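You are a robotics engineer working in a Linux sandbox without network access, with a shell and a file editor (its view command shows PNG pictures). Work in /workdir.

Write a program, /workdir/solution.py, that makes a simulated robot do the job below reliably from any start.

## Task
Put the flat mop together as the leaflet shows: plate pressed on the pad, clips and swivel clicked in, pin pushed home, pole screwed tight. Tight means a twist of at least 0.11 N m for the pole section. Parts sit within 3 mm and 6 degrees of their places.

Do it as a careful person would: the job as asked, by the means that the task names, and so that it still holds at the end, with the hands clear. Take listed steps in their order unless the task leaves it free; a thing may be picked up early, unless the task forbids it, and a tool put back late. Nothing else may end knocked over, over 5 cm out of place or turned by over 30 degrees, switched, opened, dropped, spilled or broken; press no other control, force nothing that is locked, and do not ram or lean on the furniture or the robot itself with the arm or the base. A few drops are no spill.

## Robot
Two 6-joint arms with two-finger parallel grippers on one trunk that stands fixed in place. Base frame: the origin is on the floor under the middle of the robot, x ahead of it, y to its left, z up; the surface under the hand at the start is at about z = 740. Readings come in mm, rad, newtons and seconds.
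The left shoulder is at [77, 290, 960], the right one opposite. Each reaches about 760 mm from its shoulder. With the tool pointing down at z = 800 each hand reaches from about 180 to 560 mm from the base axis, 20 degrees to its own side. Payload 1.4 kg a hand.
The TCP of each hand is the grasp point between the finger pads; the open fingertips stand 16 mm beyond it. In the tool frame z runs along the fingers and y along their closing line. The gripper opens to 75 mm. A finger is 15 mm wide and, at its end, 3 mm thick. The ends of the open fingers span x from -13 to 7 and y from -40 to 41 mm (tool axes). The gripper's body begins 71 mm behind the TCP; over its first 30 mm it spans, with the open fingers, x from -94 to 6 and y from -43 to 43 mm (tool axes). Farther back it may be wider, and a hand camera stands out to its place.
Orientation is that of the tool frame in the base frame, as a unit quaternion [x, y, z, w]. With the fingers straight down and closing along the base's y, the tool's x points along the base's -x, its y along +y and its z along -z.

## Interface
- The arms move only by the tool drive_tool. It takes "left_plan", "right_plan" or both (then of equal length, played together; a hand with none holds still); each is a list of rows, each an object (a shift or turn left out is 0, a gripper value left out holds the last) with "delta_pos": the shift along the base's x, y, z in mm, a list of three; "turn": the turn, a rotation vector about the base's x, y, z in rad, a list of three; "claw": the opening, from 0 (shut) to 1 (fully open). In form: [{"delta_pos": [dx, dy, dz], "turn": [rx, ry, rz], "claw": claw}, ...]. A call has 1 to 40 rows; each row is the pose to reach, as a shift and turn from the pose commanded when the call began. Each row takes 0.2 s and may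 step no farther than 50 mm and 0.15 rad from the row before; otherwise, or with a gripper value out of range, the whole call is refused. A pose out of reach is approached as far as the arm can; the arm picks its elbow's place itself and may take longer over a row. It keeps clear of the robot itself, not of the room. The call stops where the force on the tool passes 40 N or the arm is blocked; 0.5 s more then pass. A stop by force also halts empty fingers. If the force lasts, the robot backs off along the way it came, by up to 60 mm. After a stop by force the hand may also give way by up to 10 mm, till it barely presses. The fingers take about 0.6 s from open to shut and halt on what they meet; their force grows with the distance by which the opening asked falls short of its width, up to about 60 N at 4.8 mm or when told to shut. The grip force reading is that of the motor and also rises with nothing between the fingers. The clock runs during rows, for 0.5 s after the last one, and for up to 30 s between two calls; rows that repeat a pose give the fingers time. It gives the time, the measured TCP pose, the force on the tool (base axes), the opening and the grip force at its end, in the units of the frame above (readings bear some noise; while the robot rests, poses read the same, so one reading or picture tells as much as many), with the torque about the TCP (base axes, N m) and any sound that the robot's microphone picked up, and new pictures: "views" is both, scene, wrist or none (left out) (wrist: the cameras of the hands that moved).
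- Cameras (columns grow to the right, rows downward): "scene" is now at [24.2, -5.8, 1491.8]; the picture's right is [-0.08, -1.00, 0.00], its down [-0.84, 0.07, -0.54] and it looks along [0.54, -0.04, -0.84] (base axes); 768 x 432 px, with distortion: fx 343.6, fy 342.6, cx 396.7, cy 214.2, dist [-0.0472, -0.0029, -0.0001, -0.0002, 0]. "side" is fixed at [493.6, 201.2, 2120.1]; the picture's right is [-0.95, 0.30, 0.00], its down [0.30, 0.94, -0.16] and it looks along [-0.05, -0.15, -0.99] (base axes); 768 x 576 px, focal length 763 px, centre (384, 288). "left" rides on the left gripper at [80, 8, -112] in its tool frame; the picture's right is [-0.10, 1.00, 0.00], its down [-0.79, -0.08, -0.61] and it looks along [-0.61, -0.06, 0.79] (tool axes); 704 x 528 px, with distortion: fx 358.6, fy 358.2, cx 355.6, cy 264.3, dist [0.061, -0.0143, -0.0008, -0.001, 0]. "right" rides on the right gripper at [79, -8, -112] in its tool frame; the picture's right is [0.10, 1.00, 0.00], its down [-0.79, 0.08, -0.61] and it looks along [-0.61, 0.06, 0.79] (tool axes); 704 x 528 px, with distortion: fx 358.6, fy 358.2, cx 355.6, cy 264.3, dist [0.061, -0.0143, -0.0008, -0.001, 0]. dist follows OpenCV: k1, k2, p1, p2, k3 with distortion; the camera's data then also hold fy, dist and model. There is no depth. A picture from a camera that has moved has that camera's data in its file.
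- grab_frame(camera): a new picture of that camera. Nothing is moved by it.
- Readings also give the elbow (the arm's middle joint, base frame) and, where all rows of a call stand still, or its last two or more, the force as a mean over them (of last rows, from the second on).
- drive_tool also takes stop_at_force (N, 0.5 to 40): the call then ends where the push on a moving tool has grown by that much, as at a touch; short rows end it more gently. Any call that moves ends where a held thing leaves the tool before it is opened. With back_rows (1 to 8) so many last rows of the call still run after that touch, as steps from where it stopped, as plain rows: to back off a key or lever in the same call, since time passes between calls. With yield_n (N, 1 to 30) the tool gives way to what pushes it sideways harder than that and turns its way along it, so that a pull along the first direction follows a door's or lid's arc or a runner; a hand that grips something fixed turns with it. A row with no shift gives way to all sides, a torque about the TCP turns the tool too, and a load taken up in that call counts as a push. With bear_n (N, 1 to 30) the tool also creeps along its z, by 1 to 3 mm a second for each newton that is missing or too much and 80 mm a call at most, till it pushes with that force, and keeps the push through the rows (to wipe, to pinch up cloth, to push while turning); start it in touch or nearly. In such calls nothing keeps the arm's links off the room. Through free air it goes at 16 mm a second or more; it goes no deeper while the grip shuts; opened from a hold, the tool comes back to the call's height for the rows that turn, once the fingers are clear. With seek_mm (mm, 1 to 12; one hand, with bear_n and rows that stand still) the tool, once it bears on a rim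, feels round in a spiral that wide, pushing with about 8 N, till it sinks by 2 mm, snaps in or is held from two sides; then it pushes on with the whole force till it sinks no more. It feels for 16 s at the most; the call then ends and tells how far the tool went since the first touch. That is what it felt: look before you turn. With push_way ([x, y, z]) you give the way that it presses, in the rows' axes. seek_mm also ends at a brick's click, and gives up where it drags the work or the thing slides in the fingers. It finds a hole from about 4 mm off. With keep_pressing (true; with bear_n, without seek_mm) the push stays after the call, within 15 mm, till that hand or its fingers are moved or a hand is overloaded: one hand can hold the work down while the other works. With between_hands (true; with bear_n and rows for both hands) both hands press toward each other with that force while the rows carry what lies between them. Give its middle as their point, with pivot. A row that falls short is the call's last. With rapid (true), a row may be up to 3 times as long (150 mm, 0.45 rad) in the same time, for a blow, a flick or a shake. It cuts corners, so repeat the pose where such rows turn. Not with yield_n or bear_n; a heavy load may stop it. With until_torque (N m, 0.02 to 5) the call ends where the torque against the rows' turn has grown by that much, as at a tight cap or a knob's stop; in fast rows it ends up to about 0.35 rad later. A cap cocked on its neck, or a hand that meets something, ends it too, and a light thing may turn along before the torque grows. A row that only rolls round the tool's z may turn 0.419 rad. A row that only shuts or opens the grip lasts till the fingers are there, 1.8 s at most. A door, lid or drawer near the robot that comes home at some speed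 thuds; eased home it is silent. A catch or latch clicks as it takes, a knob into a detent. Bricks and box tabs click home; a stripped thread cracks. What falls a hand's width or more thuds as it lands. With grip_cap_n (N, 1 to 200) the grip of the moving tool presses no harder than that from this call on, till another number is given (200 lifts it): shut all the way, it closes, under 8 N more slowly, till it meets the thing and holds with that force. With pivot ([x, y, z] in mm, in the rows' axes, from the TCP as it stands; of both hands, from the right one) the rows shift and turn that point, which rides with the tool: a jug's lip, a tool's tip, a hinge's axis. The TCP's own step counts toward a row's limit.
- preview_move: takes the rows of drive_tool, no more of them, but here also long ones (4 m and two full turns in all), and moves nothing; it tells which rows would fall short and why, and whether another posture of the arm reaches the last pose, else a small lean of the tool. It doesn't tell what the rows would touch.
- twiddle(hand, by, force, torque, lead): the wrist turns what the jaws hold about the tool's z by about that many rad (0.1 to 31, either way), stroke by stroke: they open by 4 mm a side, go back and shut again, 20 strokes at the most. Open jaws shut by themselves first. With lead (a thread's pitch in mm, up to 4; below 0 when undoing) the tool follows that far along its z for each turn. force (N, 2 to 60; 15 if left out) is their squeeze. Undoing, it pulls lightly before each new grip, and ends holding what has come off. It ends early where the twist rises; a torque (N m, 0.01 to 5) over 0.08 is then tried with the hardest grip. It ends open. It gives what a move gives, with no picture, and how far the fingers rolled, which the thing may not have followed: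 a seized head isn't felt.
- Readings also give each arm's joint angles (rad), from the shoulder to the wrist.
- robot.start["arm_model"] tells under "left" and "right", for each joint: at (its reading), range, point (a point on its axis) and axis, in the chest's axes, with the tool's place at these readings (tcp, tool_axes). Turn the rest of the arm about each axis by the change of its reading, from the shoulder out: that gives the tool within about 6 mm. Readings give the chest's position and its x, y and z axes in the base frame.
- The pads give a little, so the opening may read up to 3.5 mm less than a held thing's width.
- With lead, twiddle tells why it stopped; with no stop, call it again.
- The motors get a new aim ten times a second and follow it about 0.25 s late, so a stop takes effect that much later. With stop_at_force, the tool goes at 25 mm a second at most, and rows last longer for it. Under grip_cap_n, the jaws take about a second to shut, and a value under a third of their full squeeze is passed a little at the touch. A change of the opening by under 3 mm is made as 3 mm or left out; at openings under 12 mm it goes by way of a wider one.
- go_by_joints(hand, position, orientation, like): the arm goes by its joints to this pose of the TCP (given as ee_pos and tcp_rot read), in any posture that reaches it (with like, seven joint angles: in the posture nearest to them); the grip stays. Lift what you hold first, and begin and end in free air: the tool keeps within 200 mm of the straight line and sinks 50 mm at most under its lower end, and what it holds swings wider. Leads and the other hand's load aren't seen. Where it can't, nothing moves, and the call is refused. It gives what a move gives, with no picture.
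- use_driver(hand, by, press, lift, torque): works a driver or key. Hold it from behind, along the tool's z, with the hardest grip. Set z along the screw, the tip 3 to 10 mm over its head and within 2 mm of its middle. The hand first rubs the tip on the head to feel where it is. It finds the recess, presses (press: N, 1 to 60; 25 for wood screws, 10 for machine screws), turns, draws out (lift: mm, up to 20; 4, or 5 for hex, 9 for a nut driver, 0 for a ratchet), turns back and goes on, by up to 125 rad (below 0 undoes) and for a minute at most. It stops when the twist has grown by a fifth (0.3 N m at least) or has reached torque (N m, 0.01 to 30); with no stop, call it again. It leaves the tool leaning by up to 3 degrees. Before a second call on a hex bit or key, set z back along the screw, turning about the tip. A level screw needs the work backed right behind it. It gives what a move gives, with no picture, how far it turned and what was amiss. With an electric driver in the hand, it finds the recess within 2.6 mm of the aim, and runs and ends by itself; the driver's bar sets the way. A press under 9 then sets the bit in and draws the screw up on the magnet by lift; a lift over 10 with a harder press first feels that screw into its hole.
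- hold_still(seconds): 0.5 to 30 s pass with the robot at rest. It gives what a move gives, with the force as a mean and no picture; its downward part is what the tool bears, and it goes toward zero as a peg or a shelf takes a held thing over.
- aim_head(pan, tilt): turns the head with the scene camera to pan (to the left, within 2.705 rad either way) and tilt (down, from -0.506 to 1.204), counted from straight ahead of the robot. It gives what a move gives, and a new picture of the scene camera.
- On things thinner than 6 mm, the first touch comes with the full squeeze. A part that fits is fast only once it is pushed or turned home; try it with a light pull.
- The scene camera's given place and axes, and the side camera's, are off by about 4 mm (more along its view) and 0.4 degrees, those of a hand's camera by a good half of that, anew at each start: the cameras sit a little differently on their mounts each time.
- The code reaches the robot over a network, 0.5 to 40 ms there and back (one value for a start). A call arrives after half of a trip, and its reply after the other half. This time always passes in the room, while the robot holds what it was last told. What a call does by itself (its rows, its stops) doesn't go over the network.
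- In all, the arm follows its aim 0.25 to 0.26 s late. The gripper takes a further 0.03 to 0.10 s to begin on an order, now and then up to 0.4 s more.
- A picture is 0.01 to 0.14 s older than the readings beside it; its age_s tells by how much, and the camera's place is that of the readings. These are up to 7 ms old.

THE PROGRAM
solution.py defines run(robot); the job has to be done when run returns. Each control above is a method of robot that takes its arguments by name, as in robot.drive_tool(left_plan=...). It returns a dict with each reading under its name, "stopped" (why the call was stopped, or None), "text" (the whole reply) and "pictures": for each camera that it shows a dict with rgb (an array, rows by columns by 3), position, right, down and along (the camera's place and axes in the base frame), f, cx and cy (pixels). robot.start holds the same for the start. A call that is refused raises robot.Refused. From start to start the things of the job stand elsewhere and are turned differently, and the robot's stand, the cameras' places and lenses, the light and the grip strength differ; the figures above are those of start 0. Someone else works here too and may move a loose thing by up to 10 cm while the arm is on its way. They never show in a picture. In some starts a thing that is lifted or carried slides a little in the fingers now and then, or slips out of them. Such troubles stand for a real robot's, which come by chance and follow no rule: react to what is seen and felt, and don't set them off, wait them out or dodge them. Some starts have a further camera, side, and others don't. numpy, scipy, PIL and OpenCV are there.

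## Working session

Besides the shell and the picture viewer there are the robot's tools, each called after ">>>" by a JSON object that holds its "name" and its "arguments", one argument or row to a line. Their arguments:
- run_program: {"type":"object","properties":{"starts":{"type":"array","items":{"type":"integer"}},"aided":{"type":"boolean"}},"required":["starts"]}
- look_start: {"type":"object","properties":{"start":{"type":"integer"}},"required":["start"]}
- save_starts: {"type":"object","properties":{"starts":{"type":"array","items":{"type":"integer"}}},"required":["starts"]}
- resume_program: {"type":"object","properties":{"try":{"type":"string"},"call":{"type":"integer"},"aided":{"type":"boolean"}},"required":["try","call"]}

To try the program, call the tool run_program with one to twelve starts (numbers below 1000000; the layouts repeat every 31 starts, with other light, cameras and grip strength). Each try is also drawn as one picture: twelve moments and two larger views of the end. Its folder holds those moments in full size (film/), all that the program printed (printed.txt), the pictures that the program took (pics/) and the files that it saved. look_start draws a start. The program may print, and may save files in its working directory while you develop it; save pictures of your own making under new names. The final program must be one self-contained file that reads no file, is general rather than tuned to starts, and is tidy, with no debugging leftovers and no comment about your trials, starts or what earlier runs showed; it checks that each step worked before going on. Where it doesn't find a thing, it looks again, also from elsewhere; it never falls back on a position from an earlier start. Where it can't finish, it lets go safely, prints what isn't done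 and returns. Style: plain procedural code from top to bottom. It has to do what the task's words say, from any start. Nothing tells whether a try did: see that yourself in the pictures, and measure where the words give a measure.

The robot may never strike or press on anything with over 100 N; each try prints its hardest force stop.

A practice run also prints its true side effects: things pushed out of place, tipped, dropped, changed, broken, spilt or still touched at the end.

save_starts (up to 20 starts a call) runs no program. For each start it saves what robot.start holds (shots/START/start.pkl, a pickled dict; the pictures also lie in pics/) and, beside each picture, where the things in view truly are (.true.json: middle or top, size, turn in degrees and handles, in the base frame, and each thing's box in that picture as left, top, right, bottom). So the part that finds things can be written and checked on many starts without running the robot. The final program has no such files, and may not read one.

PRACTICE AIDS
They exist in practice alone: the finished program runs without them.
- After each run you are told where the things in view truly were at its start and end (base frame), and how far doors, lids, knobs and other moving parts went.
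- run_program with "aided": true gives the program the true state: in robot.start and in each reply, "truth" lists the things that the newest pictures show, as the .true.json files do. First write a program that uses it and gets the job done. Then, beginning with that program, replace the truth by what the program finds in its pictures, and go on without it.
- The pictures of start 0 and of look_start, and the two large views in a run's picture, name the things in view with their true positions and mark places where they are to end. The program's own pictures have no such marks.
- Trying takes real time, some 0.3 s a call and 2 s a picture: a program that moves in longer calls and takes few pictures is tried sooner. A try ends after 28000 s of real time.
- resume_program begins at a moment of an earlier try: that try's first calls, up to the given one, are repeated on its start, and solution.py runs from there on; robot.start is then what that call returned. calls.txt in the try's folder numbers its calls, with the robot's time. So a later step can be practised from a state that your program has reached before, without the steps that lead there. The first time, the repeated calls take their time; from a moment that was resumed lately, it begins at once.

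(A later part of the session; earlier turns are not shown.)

```bash
cd /workdir; cat > tab.py <<'E'
import json,glob,pickle,sys
def truth(s):
    T={}
    for f in glob.glob(f'shots/{s}/pics/*.true.json'):
        for t in json.load(open(f))['things']:
            T[(t['name'],tuple(t['centre']))]=t
    return [T[k] for k in sorted(T)]
if __name__=='__main__':
  ab={'end clip':'clip','hinge pin':'pin','mop leaflet':'leaf','mop pad':'pad','mop parts holder':'hold','mop plate':'plate','pole section':'pole','pole socket':'SOCK','swivel fork':'fork'}
  for s in range(31):
    o=f'{s:2d} '
    for t in truth(s):
        if t['name'] in('mop leaflet','mop parts holder'): continue
        c=t['centre']
        o+=f"{ab[t['name']]}({c[0]:.0f},{c[1]:.0f}"+(f",{c[2]:.0f},t{t['tilt']}" if t['name']=='pole socket' or (t['tilt'] not in (0,90)) else '')+(f",y{t['yaw']:.0f}" if t['name'] in('mop pad','mop plate') else '')+") "
    print(o)
E
python3 tab.py; python3 -c "
import cv2,scipy,numpy,PIL;print(cv2.__version__,scipy.__version__,numpy.__version__,PIL.__version__)
import importlib
for m in ['matplotlib','torch','sklearn','numba','mujoco','skimage']:
    try: importlib.import_module(m); print(m,'yes')
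    except Exception as e: print(m,'no')
"; which gcc g++ cc
```

```text
 0 clip(396,226) clip(539,362) pin(327,-330) pad(515,-30,y-90) plate(352,-10,y-82) pole(508,-353) SOCK(485,-92,791,t0) fork(476,206) 
 1 clip(269,143) clip(501,179) pin(233,-350) pad(452,-125,y-95) plate(252,-83,y-85) pole(325,-470) SOCK(311,-317,782,t0) fork(353,156) 
 2 clip(303,447) clip(559,294) pin(349,-328) pad(504,46,y103) plate(335,-13,y-89) pole(449,-341) SOCK(453,-73,782,t0) fork(436,327) 
 3 clip(265,194) clip(335,376) pin(524,-323) pad(422,-52,y-99) plate(242,-43,y-97) pole(341,-396) SOCK(438,-520,782,t0) fork(455,202) 
 4 clip(257,358) clip(315,411) pin(219,-156) pad(432,26,y93) plate(265,102,y-92) pole(442,-287) SOCK(292,-196,782,t0) fork(467,267) 
 5 clip(479,292) clip(573,246) pin(633,-11) pad(503,24,y-89) plate(364,4,y-89) pole(510,-315) SOCK(501,37,791,t0) fork(363,303) 
 6 clip(326,300) clip(343,146) pin(295,-503) pad(510,-115,y-98) plate(314,-120,y-84) pole(475,-440) SOCK(464,-161,791,t0) fork(486,183) 
 7 clip(348,302) clip(484,413) pin(350,-240) pad(523,58,y-83) plate(334,76,y-90) pole(499,-265) SOCK(617,-258,782,t0) fork(462,308) 
 8 clip(408,342) clip(444,261) pin(484,-367) pad(646,-30,y104) plate(443,-7,y-77) pole(609,-401) SOCK(393,-232,782,t0) fork(594,200) 
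 9 clip(326,311) clip(430,413) pin(292,-197) pad(522,16,y106) plate(304,90,y-86) pole(530,-352) SOCK(432,-22,782,t0) fork(575,314) 
10 clip(306,364) clip(380,285) pin(278,-290) pad(534,151,y-91) plate(352,-35,y86) pole(561,-235) SOCK(623,-247,782,t0) fork(504,410) 
11 clip(271,63) clip(528,52) pin(398,-549) pad(394,-91,y-90) plate(243,-152,y-92) pole(429,-450) SOCK(352,-86,791,t0) fork(397,213) 
12 clip(348,321) clip(497,478) pin(327,-307) pad(452,75,y-95) plate(289,-3,y-87) pole(510,-300) SOCK(346,-9,763,t66) fork(459,321) 
13 clip(257,278) clip(443,195) pin(314,-385) pad(401,-52,y-90) plate(245,-15,y78) pole(442,-468) SOCK(337,-328,782,t0) fork(401,316) 
14 clip(184,-76) clip(339,324) pin(541,-473) pad(419,-19,y-98) plate(266,-88,y-88) pole(389,-356) SOCK(303,-349,782,t0) fork(256,138) 
15 clip(367,319) clip(630,106) pin(316,-485) pad(476,-134,y-94) plate(326,-98,y-91) pole(477,-453) SOCK(545,-496,782,t0) fork(387,184) 
16 clip(470,317) clip(568,335) pin(519,-392) pad(516,50,y91) plate(373,33,y-85) pole(494,-304) SOCK(602,-177,782,t0) fork(462,447) 
17 clip(408,92) clip(509,234) pin(403,-373) pad(538,-150,y78) plate(340,-124,y-90) pole(591,-480) SOCK(568,-244,791,t0) fork(489,124) 
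18 clip(389,372) clip(556,155) pin(199,-183) pad(447,-55,y-91) plate(259,154,y81) pole(498,-380) SOCK(233,-343,782,t0) fork(394,174) 
19 clip(263,431) clip(534,0) pin(320,-246) pad(418,35,y-91) plate(283,-30,y-93) pole(489,-354) SOCK(439,29,791,t0) fork(423,343) 
20 clip(523,94) clip(698,159) pin(409,-426) pad(489,-146,y-84) plate(340,-106,y-91) pole(603,-469) SOCK(443,-493,782,t0) fork(593,102) 
21 clip(304,349) clip(449,140) pin(313,-362) pad(478,-74,y-91) plate(324,5,y-87) pole(525,-404) SOCK(397,-360,782,t0) fork(553,162) 
22 clip(388,227) clip(481,342) pin(379,-284) pad(586,-11,y-91) plate(412,-39,y-83) pole(661,-393) SOCK(422,-359,782,t0) fork(517,254) 
23 clip(300,336) clip(352,238) pin(254,-94) pad(415,20,y-90) plate(219,121,y-86) pole(412,-296) SOCK(512,-67,782,t0) fork(393,343) 
24 clip(308,422) clip(434,292) pin(352,-261) pad(486,38,y73) plate(295,-40,y92) pole(482,-313) SOCK(521,57,791,t0) fork(584,307) 
25 clip(462,348) clip(555,290) pin(461,-210) pad(534,64,y-85) plate(359,179,y-87) pole(569,-315) SOCK(462,-283,782,t0) fork(677,419) 
26 clip(252,204) clip(340,308) pin(292,-342) pad(415,-30,y-90) plate(263,-109,y-84) pole(464,-388) SOCK(372,-81,791,t0) fork(566,-69) 
27 clip(333,390) clip(415,393) pin(462,-218) pad(552,-5,y-86) plate(334,150,y87) pole(620,-350) SOCK(353,-254,782,t0) fork(501,370) 
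28 clip(264,373) clip(448,228) pin(556,-331) pad(419,-40,y-88) plate(275,24,y-85) pole(327,-355) SOCK(415,-455,782,t0) fork(460,350) 
29 clip(270,205) clip(393,367) pin(507,-401) pad(511,93,y-87) plate(373,97,y-92) pole(441,-285) SOCK(238,-189,782,t0) fork(509,326) 
30 clip(254,516) clip(382,343) pin(376,-196) pad(427,101,y89) plate(261,31,y-84) pole(515,-278) SOCK(189,-199,782,t0) fork(240,352) 
4.12.0 1.16.1 2.3.5 12.3.0
matplotlib no
torch no
sklearn no
numba no
mujoco yes
skimage nowhich: no gcc in (/usr/local/sbin:/usr/local/bin:/usr/sbin:/usr/bin:/sbin:/bin)
which: no g++ in (/usr/local/sbin:/usr/local/bin:/usr/sbin:/usr/bin:/sbin:/bin)
which: no cc in (/usr/local/sbin:/usr/local/bin:/usr/sbin:/usr/bin:/sbin:/bin)
```

```bash
cd /workdir; cat > mont.py <<'E'
import sys,cv2,numpy as np
def mont(files,out,cols=3,scale=1.0,crop=None):
    ims=[]
    for f in files:
        im=cv2.imread(f) if isinstance(f,str) else f
        if im is None: continue
        if crop: im=im[crop[1]:crop[3],crop[0]:crop[2]]
        im=cv2.resize(im,None,fx=scale,fy=scale,interpolation=cv2.INTER_CUBIC if scale>1 else cv2.INTER_AREA)
        if isinstance(f,str): cv2.putText(im,f[-32:],(3,12),cv2.FONT_HERSHEY_SIMPLEX,0.4,(0,255,255),1)
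        ims.append(im)
    h=max(i.shape[0] for i in ims);w=max(i.shape[1] for i in ims)
    rows=(len(ims)+cols-1)//cols
    M=np.zeros((rows*h,cols*w,3),np.uint8)
    for k,i in enumerate(ims):
        M[k//cols*h:k//cols*h+i.shape[0],k%cols*w:k%cols*w+i.shape[1]]=i
    cv2.imwrite(out,M)
if __name__=='__main__':
    mont(sys.argv[4:],sys.argv[1],int(sys.argv[2]),float(sys.argv[3]))
E
mkdir -p v; python3 mont.py v/a.png 2 1 shots/{12,2,9,23}/pics/000_right.png
python3 - <<'E'
import cv2
im=cv2.imread('/workdir/shots/0/pics/000_side.png')[200:500,80:280]
im=cv2.resize(cv2.rotate(im,cv2.ROTATE_90_CLOCKWISE),None,fx=4,fy=4,interpolation=cv2.INTER_CUBIC)
cv2.imwrite('/workdir/v/b.png',im)
E
```

```text
(no output)
```

View /workdir/v/a.png

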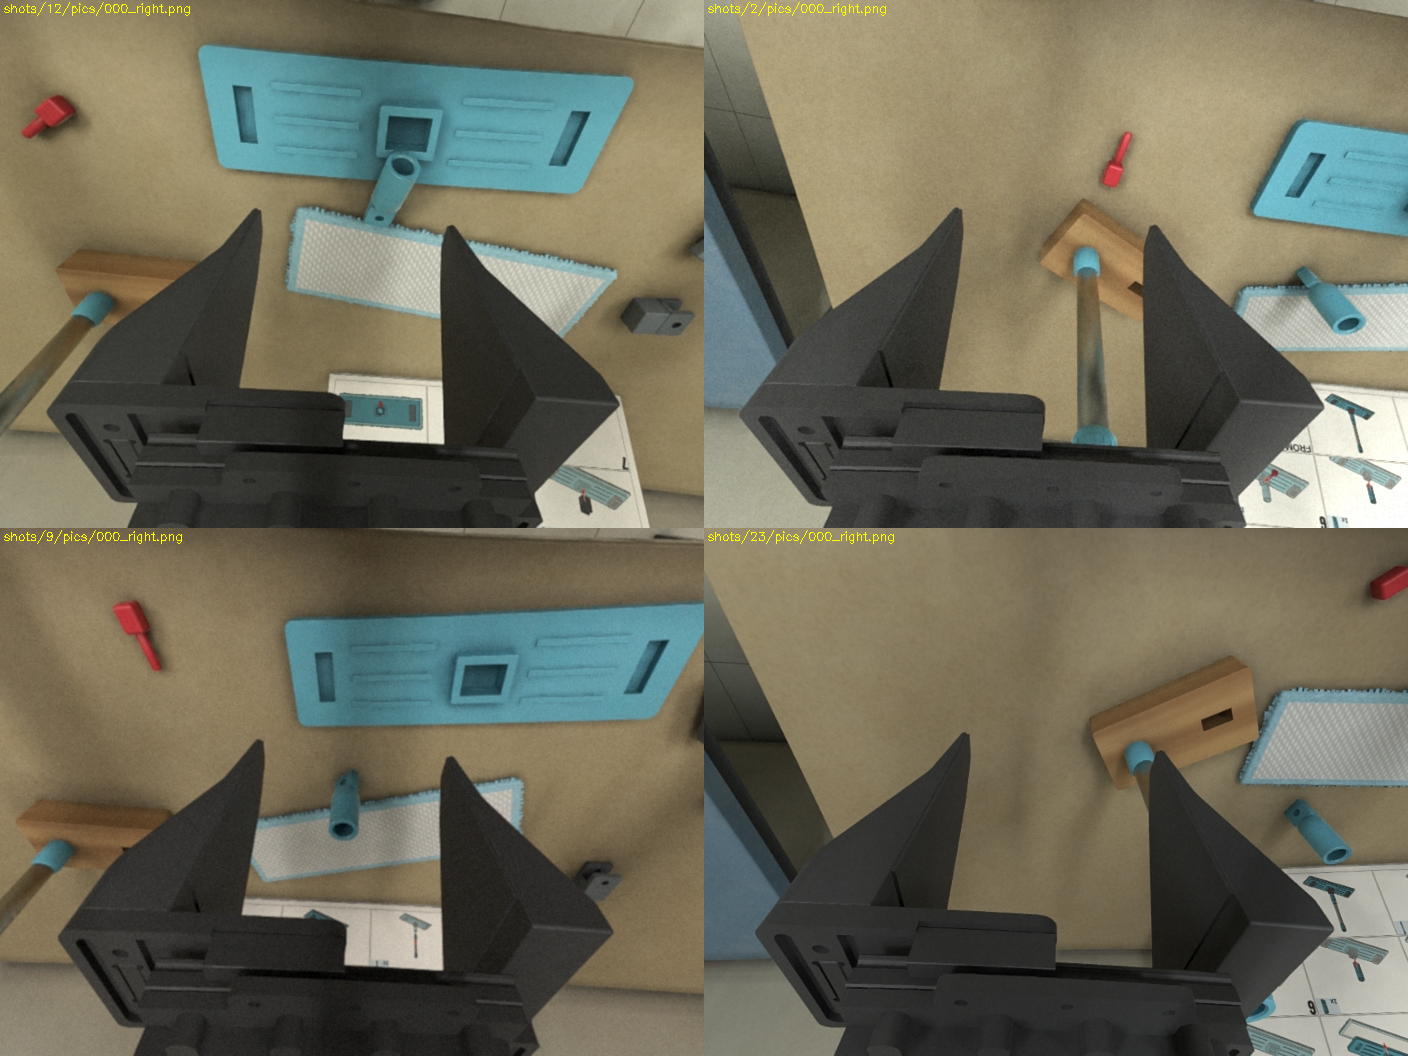

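View /workdir/v/b.png

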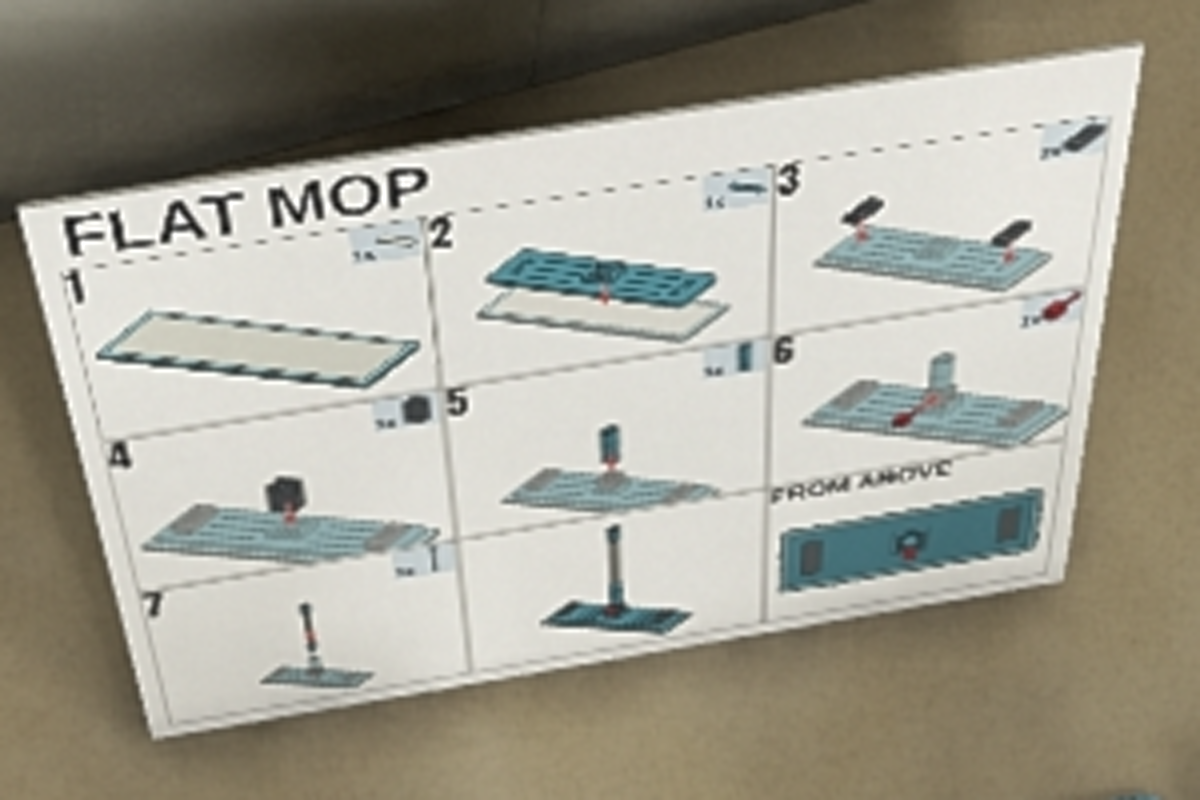

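```bash
cd /workdir; cat > chk.py <<'E'
import pickle,numpy as np
from scipy.spatial.transform import Rotation as Ro
np.set_printoptions(precision=2,suppress=True,linewidth=160)
for s in (0,1,2,3):
    st=pickle.load(open(f'shots/{s}/start.pkl','rb'))
    for h in('left','right'):
        m=st['arm_model'][h]
        P=np.array(m['point']);A=np.array(m['axis']);q=np.array(m['at'])
        tcp=np.array(m['tcp']);Rt=np.array(m['tool_axes']).T
        zero=np.array([0,0,0,np.pi/2,np.pi/2,np.pi/2,0])
        for j in range(7):
            if j==2: continue
            R=Ro.from_rotvec(A[j]*(zero[j]-q[j])).as_matrix()
            P[j+1:]=(P[j+1:]-P[j])@R.T+P[j];A[j+1:]=A[j+1:]@R.T
            tcp=R@(tcp-P[j])+P[j];Rt=R@Rt
        print(s,h,P[[0,1,3,4,5,6]].ravel(),'|',tcp)
        if s==0: print(A,Rt.round(4)*100)
    for c in ('left','right','scene'):
        p=st['pictures'][c]
        if c!='scene':
            R=Ro.from_quat(st[c+'_tcp_rot']).as_matrix()
            print(c,R.T@(p['position']-st[c+'_ee_pos']),(R.T@np.array([p['right'],p['down'],p['along']]).T).T.ravel()*10,p['f'],p['fy'],p['cx'],p['cy'],p['dist']*100)
        else: print(c,p['position'],p['f'],p['cx'],p['cy'],p['dist']*100)
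E
python3 chk.py
```

```text
0 left [ 60.   300.   -40.9   80.01 299.96   0.    80.03 299.99 264.03 325.06 300.   324.   364.49 300.04 250.   325.03 300.02 214.7 ] | [280.97 300.07  83.65]
[[ 0.  0. -1.]
 [-0.  1.  0.]
 [ 0.  0.  0.]
 [-0.  1. -0.]
 [-0.  1. -0.]
 [ 1.  0. -0.]
 [ 0. -0.  1.]] [[-100.     -0.01   -0.02]
 [   0.    100.      0.  ]
 [   0.02    0.   -100.  ]]
0 right [  60.   -300.    -40.9    79.99 -300.03    0.     80.02 -299.99  263.98  325.   -300.    324.03  364.52 -300.08  250.03  324.96 -300.02  214.73] | [ 280.98 -300.03   83.75]
[[ 0.  0.  1.]
 [ 0.  1.  0.]
 [ 0.  0.  0.]
 [ 0.  1. -0.]
 [ 0.  1. -0.]
 [-1.  0. -0.]
 [ 0. -0. -1.]] [[-100.      0.01    0.  ]
 [   0.01  100.     -0.  ]
 [  -0.      0.   -100.  ]]
left [  80.64    7.67 -112.19] [-0.97  9.95  0.01 -7.87 -0.76 -6.12 -6.09 -0.6   7.91] 358.6 358.2 355.6 264.3 [ 6.1  -1.43 -0.08 -0.1   0.  ]
right [  79.65   -7.06 -110.67] [ 0.98  9.95  0.   -7.88  0.78 -6.11 -6.08  0.59  7.92] 358.6 358.2 355.6 264.3 [ 6.1  -1.43 -0.08 -0.1   0.  ]
scene [  24.2   -5.8 1491.8] 343.6 396.7 214.2 [-4.72 -0.29 -0.01 -0.02  0.  ]
1 left [ 60.   300.   -40.9   80.01 299.95   0.    80.   299.99 263.97 324.99 299.94 323.99 364.53 299.99 250.   324.97 299.99 214.68] | [281.02 299.97  83.7 ]
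1 right [  60.   -300.    -40.9    79.97 -299.99   -0.     80.01 -300.02  263.99  325.05 -299.96  324.02  364.5  -299.94  249.97  324.99 -300.02  214.72] | [ 280.95 -299.95   83.73]
left [  79.96    7.28 -112.1 ] [-0.96  9.95  0.   -7.87 -0.76 -6.12 -6.09 -0.59  7.91] 358.6 358.2 355.6 264.3 [ 6.1  -1.43 -0.08 -0.1   0.  ]
right [  79.94   -7.51 -110.95] [ 0.97  9.95 -0.   -7.88  0.77 -6.11 -6.08  0.6   7.91] 358.6 358.2 355.6 264.3 [ 6.1  -1.43 -0.08 -0.1   0.  ]
scene [  12.9  -17.1 1483.1] 338.4 396.7 214.2 [-4.72 -0.29 -0.01 -0.02  0.  ]
2 left [ 60.   300.   -40.9   79.97 299.94  -0.    79.97 299.97 264.02 324.96 300.   324.06 364.47 299.97 250.   324.98 300.04 214.75] | [280.97 300.05  83.71]
2 right [  60.   -300.    -40.9    80.   -300.02    0.     79.98 -300.03  263.96  324.96 -300.01  323.99  364.47 -300.01  250.03  325.01 -300.04  214.69] | [ 281.06 -299.96   83.69]
left [  79.14    8.41 -111.99] [-0.97  9.95  0.02 -7.87 -0.76 -6.12 -6.09 -0.61  7.91] 358.6 358.2 355.6 264.3 [ 6.1  -1.43 -0.08 -0.1   0.  ]
right [  78.48   -7.85 -110.92] [ 0.98  9.95  0.02 -7.87  0.79 -6.12 -6.09  0.58  7.91] 358.6 358.2 355.6 264.3 [ 6.1  -1.43 -0.08 -0.1   0.  ]
scene [  21.9    2.4 1489.1] 329.7 396.7 214.2 [-4.72 -0.29 -0.01 -0.02  0.  ]
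3 left [ 60.   300.   -40.9   80.03 299.98   0.    79.94 299.99 264.03 325.05 299.99 324.01 364.48 300.04 250.06 325.   300.04 214.71] | [280.97 300.05  83.71]
3 right [  60.   -300.    -40.9    79.97 -300.01    0.     79.99 -299.96  263.99  325.   -299.94  323.97  364.52 -299.97  250.04  324.99 -300.02  214.67] | [ 280.99 -300.05   83.69]
left [  79.32    8.37 -112.25] [-0.98  9.95  0.01 -7.87 -0.77 -6.12 -6.09 -0.6   7.91] 358.6 358.2 355.6 264.3 [ 6.1  -1.43 -0.08 -0.1   0.  ]
right [  78.81   -7.97 -110.67] [ 0.97  9.95  0.01 -7.87  0.78 -6.12 -6.09  0.58  7.91] 358.6 358.2 355.6 264.3 [ 6.1  -1.43 -0.08 -0.1   0.  ]
scene [  19.3    1.7 1486.5] 345.2 396.7 214.2 [-4.72 -0.29 -0.01 -0.02  0.  ]
```

```bash
cd /workdir; mkdir -p src; cat > src/a_kin.py <<'E'
import math
import time

import cv2
import numpy as np
from scipy.optimize import least_squares
from scipy.spatial.transform import Rotation

UP = np.array([0.0, 0.0, 1.0])
EX = np.array([1.0, 0.0, 0.0])
EY = np.array([0.0, 1.0, 0.0])
HANDS = ("left", "right")
SIDE = {"left": 1.0, "right": -1.0}

# ---------------------------------------------------------------- geometry


def unit(v):
    return np.asarray(v, float) / np.linalg.norm(v)


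def rot(v):
    return cv2.Rodrigues(np.asarray(v, float))[0]


def rotvec(R):
    return Rotation.from_matrix(R[:3, :3]).as_rotvec()


def rx(a):
    c, s = math.cos(a), math.sin(a)
    return np.array([[1, 0, 0], [0, c, -s], [0, s, c]])


def ry(a):
    c, s = math.cos(a), math.sin(a)
    return np.array([[c, 0, s], [0, 1, 0], [-s, 0, c]])


def rz(a):
    c, s = math.cos(a), math.sin(a)
    return np.array([[c, -s, 0], [s, c, 0], [0, 0, 1]])


def pose(R=None, p=None):
    T = np.eye(4)
    if R is not None:
        T[:3, :3] = R
    if p is not None:
        T[:3, 3] = p
    return T


def inv(T):
    return pose(T[:3, :3].T, -T[:3, :3].T @ T[:3, 3])


def apply(T, points):
    return np.asarray(points, float) @ T[:3, :3].T + T[:3, 3]


def shifted(T, d):
    return pose(T[:3, :3], T[:3, 3] + d)


def turned(T, v, about):
    R = rot(v)
    return pose(R @ T[:3, :3], about + R @ (T[:3, 3] - about))


def wrap(a, period=2 * math.pi):
    return (a + period / 2) % period - period / 2


def frame(z, y):
    z = unit(z)
    x = unit(np.cross(y, z))
    return np.column_stack([x, np.cross(z, x), z])


# ---------------------------------------------------------------- arm kinematics

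SHOULDER_Z, SHOULDER_OUT, UPPER_ARM, WRIST_DROP = 960.0, 20.0, 264.0, 74.0
FOREARM, FOREARM_ANGLE = math.hypot(245, 60), math.atan2(60, 245)
WRIST_TO_TCP = np.array([44.0, 0.0, 166.3])
TOOL_DOWN = np.diag([-1.0, 1.0, -1.0])
Q_LOW = np.array([-2.583, -1.536, 0.035, -1.536, 0.035, -2.059])
Q_HIGH = np.array([3.019, 2.059, 3.054, 1.536, 3.107, 2.059])


def arm_base(hand):
    return np.array([60.0, 300.0 * SIDE[hand], SHOULDER_Z])


def chain(hand, q):
    """Shoulder, elbow, pitch joint and wrist centre of an arm, and its tool pose."""
    s = SIDE[hand]
    R = rz(-s * q[0])
    shoulder = arm_base(hand) + R[:, 0] * SHOULDER_OUT
    R = R @ ry(q[1])
    elbow = shoulder + R[:, 2] * UPPER_ARM
    R = R @ ry(q[2] - math.pi / 2)
    pitch = elbow + R @ (245.0, 0.0, 60.0)
    R = R @ ry(q[3] - math.pi / 2)
    wrist = pitch - R[:, 2] * WRIST_DROP
    R = R @ rx(s * (q[4] - math.pi / 2)) @ rz(s * q[5]) @ TOOL_DOWN
    return shoulder, elbow, pitch, wrist, pose(R, wrist + R @ WRIST_TO_TCP)


def fk(hand, q):
    return chain(hand, q)[4]


def ik(hand, T, margin=0.03):
    """The elbow-up joint angles for a tool pose, or None."""
    s = SIDE[hand]
    w = T[:3, 3] - T[:3, :3] @ WRIST_TO_TCP - arm_base(hand)
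    azimuth = math.atan2(w[1], w[0])
    M = rz(-azimuth) @ T[:3, :3] @ TOOL_DOWN
    side = -math.asin(max(-1.0, min(1.0, M[1, 2])))
    pitch = math.atan2(M[0, 2], M[2, 2])
    roll = math.atan2(M[1, 0], M[1, 1])
    r = math.hypot(w[0], w[1]) - SHOULDER_OUT + WRIST_DROP * math.sin(pitch)
    h = w[2] + WRIST_DROP * math.cos(pitch)
    d = math.hypot(r, h)
    if not 60 < d < UPPER_ARM + FOREARM - 1:
        return None
    q1 = math.atan2(r, h) - math.acos((d * d + UPPER_ARM ** 2 - FOREARM ** 2) / (2 * d * UPPER_ARM))
    q2 = math.acos((d * d - UPPER_ARM ** 2 - FOREARM ** 2) / (2 * FOREARM * UPPER_ARM)) + FOREARM_ANGLE
    q = np.array([-s * azimuth, q1, q2, wrap(pitch - q1 - q2 + math.pi), s * side + math.pi / 2, s * roll])
    return q if np.all(q > Q_LOW + margin) and np.all(q < Q_HIGH - margin) else None
E
cat > chk.py <<'E'
import pickle
exec(open('src/a_kin.py').read())
np.set_printoptions(precision=3,suppress=True,linewidth=160)
for s in (0,1,3):
    st=pickle.load(open(f'shots/{s}/start.pkl','rb'))
    for h in HANDS:
        q=np.delete(st[h+'_joint angles'],2)
        T=fk(h,q); print(T[:3,3]-st[h+'_ee_pos'],rotvec(T[:3,:3]@Rotation.from_quat(st[h+'_tcp_rot']).as_matrix().T),ik(h,T)-q)
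rng=np.random.default_rng(0);bad=0
for i in range(1000):
    q=rng.uniform([-1,0,0.5,-1.4,.2,-2],[1,1,2,1.4,3,2]);h=HANDS[i%2]
    r=ik(h,fk(h,q))
    if r is None or abs(r-q).max()>1e-6: bad+=1
print(bad)
# reach tables: tool in arm plane, tilt outward from down
for z in (755,800,850,900,950,1000,1050,1100):
    o=f'{z}: '
    for tilt in (-30,-15,0,15,30,45,60,75,90):
        rs=[r for r in range(50,900,5) if ik('left',pose(ry(-math.radians(tilt))@TOOL_DOWN,(60+r,300,z))) is not None]
        o+=f'{tilt}:{rs[0]}-{rs[-1]} ' if rs else f'{tilt}:none '
    print(o)
E
python3 chk.py
```

```text
[-0.138  0.109  0.069] [-0.001 -0.     0.001] [-0. -0.  0. -0.  0. -0.]
[ 0.155  0.204 -0.188] [-0.     0.001 -0.   ] [-0.  0. -0. -0.  0. -0.]
[ 0.095 -0.172  0.258] [-0.001 -0.001  0.001] [ 0. -0.  0. -0.  0.  0.]
[ 0.098 -0.115 -0.173] [0.    0.001 0.   ] [-0. -0.  0. -0.  0. -0.]
[0.009 0.077 0.194] [ 0.001 -0.     0.001] [ 0.  0.  0. -0.  0.  0.]
[0.053 0.003 0.035] [-0.001 -0.001 -0.   ] [ 0.  0.  0. -0.  0.  0.]
0
755: -30:50-350 -15:50-425 0:65-490 15:125-550 30:195-615 45:255-670 60:325-715 75:470-745 90:590-745 
800: -30:50-335 -15:50-415 0:50-480 15:80-545 30:165-610 45:245-670 60:300-720 75:430-750 90:570-760 
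850: -30:50-305 -15:50-390 0:50-470 15:50-535 30:70-600 45:140-665 60:290-715 75:350-755 90:535-770 
900: -30:50-255 -15:50-355 0:50-450 15:50-520 30:50-585 45:120-650 60:185-710 75:325-750 90:475-775 
950: -30:70-125 -15:50-290 0:50-410 15:50-495 30:50-565 45:90-635 60:160-695 75:220-745 90:350-770 
1000: -30:none -15:none 0:110-340 15:75-460 30:55-540 45:90-610 60:125-680 75:195-735 90:300-765 
1050: -30:none -15:none 0:none 15:135-400 30:85-505 45:90-580 60:125-655 75:160-715 90:225-755 
1100: -30:none -15:none 0:none 15:none 30:135-455 45:90-545 60:125-625 75:150-690 90:190-740 
```

```bash
cd /workdir; cat > src/x_dev.py <<'E'

# ---- exploration helpers
import pickle
S = {}
LOG = []
np.set_printoptions(precision=2, suppress=True, linewidth=170)


def keep(name, kw, r):
    S['last'] = r
    e = {k: v for k, v in r.items() if k != 'pictures'}
    e['pictures'] = {c: dict(p, rgb=cv2.imencode('.png', p['rgb'][:, :, ::-1])[1]) for c, p in r.get('pictures', {}).items()}
    e['call'] = name; e['kw'] = kw; e['cmd'] = {h: S['cmd'][h].copy() for h in HANDS}; e['tag'] = S.get('tag')
    LOG.append(e)


def call(name, **kw):
    r = getattr(S['robot'], name)(**kw)
    keep(name, kw, r)
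    if r.get('stopped'): print('STOPPED', name, r['stopped'])
    return r


def read(h):
    r = S['read']
    return pose(Rotation.from_quat(r[h + '_tcp_rot']).as_matrix(), r[h + '_ee_pos'])


def begin(robot):
    S['robot'] = robot; S['read'] = robot.start
    S['cmd'] = {h: read(h) for h in HANDS}
    keep('start', {}, robot.start)


def rows_of(h, path, claw=None):
    c = S['cmd'][h]
    out = []
    for T in path:
        row = {'delta_pos': (T[:3, 3] - c[:3, 3]).tolist(), 'turn': rotvec(T[:3, :3] @ c[:3, :3].T).tolist()}
        if claw is not None: row['claw'] = claw
        out.append(row)
    return out


def play(h, path, claw=None, **kw):
    for i in range(0, len(path), 40):
        part = path[i:i + 40]
        rows = rows_of(h, part, claw)
        S['cmd'][h] = part[-1]
        r = call('drive_tool', **{h + '_plan': rows}, **kw)
        S['read'] = r
        if r['stopped']:
            S['cmd'][h] = read(h)
            break
    return r


def line(A, B, step=30, astep=0.12):
    v = rotvec(B[:3, :3] @ A[:3, :3].T); d = B[:3, 3] - A[:3, 3]
    n = max(1, math.ceil(max(np.linalg.norm(d) / step, np.linalg.norm(v) / astep)))
    return [pose(rot(v * k / n) @ A[:3, :3], A[:3, 3] + d * k / n) for k in range(1, n + 1)]


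def goto(h, T, claw=None, step=30, rest=1, **kw):
    return play(h, line(S['cmd'][h], T, step) + [T] * rest, claw, **kw)


def tool(h, p, yaw=0, tilt=0):
    return pose(rz(math.radians(yaw)) @ ry(-math.radians(tilt)) @ TOOL_DOWN, p)


def report(h, msg=''):
    r = S['read']; T = read(h); c = S['cmd'][h]
    print(f"[{len(LOG)-1}] {msg} t={r['time']:.1f} {h} at", T[:3, 3], 'off', T[:3, 3] - c[:3, 3], np.degrees(rotvec(T[:3, :3] @ c[:3, :3].T)), 'F', r[h + '_contact_force'], 'M', r[h + '_wrist_torque'], 'open', r[h + '_opening'], r[h + '_finger_force'], r.get('sound') or '')


def thing(name, r=None):
    r = r or S['robot'].start
    t = r['truth']
    t = t['things'] if isinstance(t, dict) and 'things' in t else t
    return [x for x in t if x['name'] == name]


def finish():
    pickle.dump(LOG, open('log.pkl', 'wb'))
E
cat > src/e1.py <<'E'

def run(robot):
    begin(robot)
    try:
        print(type(robot.start['truth']), str(robot.start['truth'])[:600])
        goto('left', tool('left', (200, 450, 950), 30))
        report('left')
        r = goto('right', tool('right', (200, -330, 950), 0))
        print(r['text']); print(r.keys())
        r = call('aim_head', pan=0.0, tilt=1.0); print(r['text'])
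        r = call('aim_head', pan=0.0, tilt=0.7)
        r = call('grab_frame', camera='left'); print(r['text'], r.keys())
        for h, c, zz in (('left', (401, 316, 753), 800), ('left', (257, 278, 751), 795), ('left', (245, -15, 750), 800), ('right', (314, -385, 748), 860), ('right', (337, -328, 780), 860)):
            c = np.array(c, float)
            b = arm_base(h); az = math.degrees(math.atan2(c[1] - b[1], c[0] - b[0]))
            for yaw, tilt in ((-90, 0), (-45, 25), (0, 0), (0, 30), (45, 25), (90, 0)):
                if h == 'right' and yaw < -10: continue
                R = rz(math.radians(az + yaw)) @ ry(-math.radians(tilt)) @ TOOL_DOWN
                d = R @ np.array([-0.45, -0.05 * SIDE[h], 0.89]); cam = R @ np.array([80, 8 * SIDE[h], -112.])
                k = (zz + cam[2] - c[2]) / -d[2]
                T = pose(R, c - d * k - cam)
                if ik(h, T) is None: print('no ik', c, yaw, tilt); continue
                A = S['cmd'][h]
                hi = max(zz + 30, 0)
                path = line(A, shifted(A, (0, 0, max(0, hi - A[2, 3])))); A = path[-1]
                B = shifted(T, (0, 0, hi - zz))
                qa, qb = ik(h, A), ik(h, B)
                if qa is not None and qb is not None and abs(qa[5] - qb[5]) > 2:
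                    M = fk(h, (qa + qb) / 2); M[2, 3] = max(M[2, 3], hi); path += line(A, M); A = M
                path += line(A, B) + line(B, T, 15) + [T]
                play(h, path)
                S['tag'] = f'{c} {yaw} {tilt}'
                call('grab_frame', camera=h)
                report(h, S['tag'])
        goto('right', tool('right', (200, -330, 950), 0))
        goto('left', tool('left', (300, 50, 900), 0))
        for y in (60, -40, -140):
            goto('left', tool('left', (480, y, 900), -15, 35)); call('grab_frame', camera='left'); report('left', 'leaflet')
    finally:
        finish()
E
cat src/a_kin.py src/x_dev.py src/e1.py > solution.py; python3 -c "
from tab import truth
for t in truth(13): print(t)"
```

```text
{'name': 'end clip', 'centre': [257.0, 278.0, 751.0], 'size': [26.0, 62.0, 22.0], 'yaw': 169.0, 'tilt': 0, 'foot_top_z': [740.0, 762.0], 'box': [462, -4, 555, 45]}
{'name': 'end clip', 'centre': [443.0, 195.0, 751.0], 'size': [26.0, 62.0, 22.0], 'yaw': -16.0, 'tilt': 0, 'foot_top_z': [740.0, 762.0], 'box': [374, 216, 434, 248]}
{'name': 'hinge pin', 'centre': [314.0, -385.0, 748.0], 'size': [16.0, 53.0, 16.0], 'yaw': 109.0, 'tilt': 0, 'foot_top_z': [740.0, 756.0]}
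{'name': 'mop pad', 'centre': [401.0, -52.0, 744.0], 'size': [350.0, 115.0, 9.0], 'yaw': -90.0, 'tilt': 0, 'foot_top_z': [740.0, 749.0], 'box': [-8, 140, 343, 274]}
{'name': 'mop parts holder', 'centre': [444.0, -428.0, 758.0], 'size': [150.0, 80.0, 36.0], 'yaw': -94.0, 'tilt': 0, 'foot_top_z': [740.0, 776.0]}
{'name': 'mop plate', 'centre': [245.0, -15.0, 752.0], 'size': [330.0, 95.0, 24.0], 'yaw': 78.0, 'tilt': 0, 'foot_top_z': [740.0, 764.0], 'box': [-12, -9, 348, 129]}
{'name': 'pole section', 'centre': [442.0, -468.0, 885.0], 'size': [28.0, 28.0, 266.0], 'yaw': -94.0, 'tilt': 0, 'foot_top_z': [752.0, 1018.0]}
{'name': 'pole socket', 'centre': [337.0, -328.0, 782.0], 'size': [29.0, 29.0, 84.0], 'yaw': 21.0, 'tilt': 0, 'foot_top_z': [740.0, 824.0]}
{'name': 'swivel fork', 'centre': [401.0, 316.0, 753.0], 'size': [34.0, 26.0, 51.0], 'yaw': -98.0, 'tilt': 90, 'foot_top_z': [740.0, 766.0], 'box': [493, 155, 551, 214]}
```

>>> {"name": "run_program", "arguments": {
  "starts": [13],
  "aided": true
}}

```text
start 13: the program ran to its end; ended at 77 s after 65 calls; force stops 0; side effects: none; picture: runs/004_start13/film.png
truly, at the start (base frame, mm): mop pad middle [401.0, -52.0, 744.0], turned -90.0 degrees; mop plate middle [245.0, -15.0, 752.0], turned 78.0 degrees; pole socket middle [337.0, -328.0, 782.0], turned 21.0 degrees; hinge pin middle [314.0, -385.0, 748.0], turned 109.0 degrees; end clip middle [257.0, 278.0, 751.0], turned 169.0 degrees; end clip middle [443.0, 195.0, 751.0], turned -16.0 degrees; swivel fork middle [401.0, 316.0, 753.0], turned -98.0 degrees; pole section middle [442.0, -468.0, 885.0], turned -94.0 degrees; mop parts holder middle [444.0, -428.0, 758.0], turned -94.0 degrees
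truly, at the end (base frame, mm): mop pad middle [401.0, -52.0, 744.0], turned -90.0 degrees; mop plate middle [245.0, -15.0, 752.0], turned 78.0 degrees; pole socket middle [337.0, -328.0, 782.0], turned 21.0 degrees; hinge pin middle [314.0, -385.0, 748.0], turned 109.0 degrees; end clip middle [257.0, 278.0, 751.0], turned 169.0 degrees; end clip middle [443.0, 195.0, 751.0], turned -16.0 degrees; swivel fork middle [401.0, 316.0, 753.0], turned -98.0 degrees; pole section middle [442.0, -468.0, 885.0], turned -94.0 degrees; mop parts holder middle [444.0, -428.0, 758.0], turned -94.0 degrees; mop leaflet middle [700.0, -204.0, 873.0], turned -81.0 degrees
35] [245. -15. 750.] 0 0 t=44.8 left at [243.6 280.4 828.3] off [ -1.38 293.2   28.3 ] [ -7.98 -12.03  52.84] F [0.5, -0.5, -0.1] M [0.02, 0.03, 0.05] open 75.0 0.0 
[37] [245. -15. 750.] 0 30 t=45.6 left at [243.6 280.4 828.3] off [ 16.47 261.41  28.3 ] [ 8.96 14.04 52.71] F [0.3, -0.4, 0.7] M [0.02, 0.05, 0.03] open 75.0 0.1 
[39] [245. -15. 750.] 45 25 t=46.3 left at [243.6 280.4 828.3] off [ 27.1  286.39  28.3 ] [ 1.9  10.92  8.05] F [1.6, -0.5, 0.0] M [0.04, 0.05, 0.03] open 75.0 0.1 
[41] [245. -15. 750.] 90 0 t=47.1 left at [243.5 280.4 828.2] off [  0.7  295.42  28.2 ] [  2.81 -13.89 -36.71] F [1.0, 0.8, 0.4] M [0.02, 0.02, -0.01] open 75.0 0.1 
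[43] [ 314. -385.  748.] 0 0 t=49.2 right at [ 283.8 -380.   862. ] off [ 2.79 -1.21  2.  ] [-0.3  -0.42  0.31] F [-0.3, 0.3, 0.5] M [0.0, -0.01, 0.03] open 75.0 0.1 
[45] [ 314. -385.  748.] 0 30 t=50.6 right at [ 237.9 -366.5  889.3] off [ 52.58 -16.67  29.3 ] [ 5.24 16.24  0.28] F [1.6, -0.5, 1.0] M [-0.01, -0.02, 0.02] open 75.0 0.1 
[47] [ 314. -385.  748.] 45 25 t=53.3 right at [ 273.6 -458.1  891.7] off [ 53.94 -18.72  31.7 ] [-7.66 14.37 -0.4 ] F [1.1, -0.3, 1.8] M [-0.01, 0.05, 0.0] open 75.0 0.0 
[49] [ 314. -385.  748.] 90 0 t=56.3 right at [ 361.5 -435.7  894.1] off [ 53.71 -17.71  34.1 ] [-15.41   4.49  -0.39] F [-0.4, -0.9, -0.4] M [0.03, 0.01, -0.01] open 75.0 0.1 
[51] [ 337. -328.  780.] 0 0 t=60.0 right at [ 374.5 -345.2  895.9] off [ 54.77 -16.15  35.9 ] [ 1.37 15.71  0.56] F [0.1, 0.3, 0.2] M [-0.05, 0.03, 0.04] open 75.0 0.0 
[53] [ 337. -328.  780.] 0 30 t=62.4 right at [ 308.3 -340.7  893. ] off [ 55.57 -16.64  33.  ] [ 1.33 16.01 -0.2 ] F [0.6, 1.0, 0.5] M [-0.02, -0.02, 0.0] open 75.0 0.1 
[55] [ 337. -328.  780.] 45 25 t=65.1 right at [ 341.7 -392.2  893.3] off [ 54.86 -18.11  33.3 ] [-10.74  12.55  -0.42] F [0.6, -0.2, 0.7] M [-0.01, 0.02, 0.0] open 75.0 0.0 
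[57] [ 337. -328.  780.] 90 0 t=68.1 right at [ 391.  -361.7  895.4] off [ 52.95 -16.43  35.4 ] [-16.07   0.97  -0.45] F [-0.7, -0.6, -0.7] M [0.03, 0.01, -0.01] open 75.0 0.1 
[61] leaflet t=74.3 left at [419.2 290.  830.6] off [-60.8 230.  -69.4] [ -0.89 -14.27  -5.48] F [-1.3, -0.9, 1.0] M [0.01, 0.03, 0.05] open 75.0 0.0 
[63] leaflet t=75.8 left at [422.3 190.2 829.5] off [-57.7 230.2 -70.5] [ -1.01 -14.8   -6.11] F [-0.6, 0.2, 0.6] M [-0.02, -0.01, -0.06] open 75.0 0.1 
[65] leaflet t=77.3 left at [423.9  91.4 833.4] off [-56.1 231.4 -66.6] [ -1.34 -15.38  -6.08] F [-1.1, 1.4, 1.1] M [0.02, -0.03, -0.01] open 75.0 0.1
```

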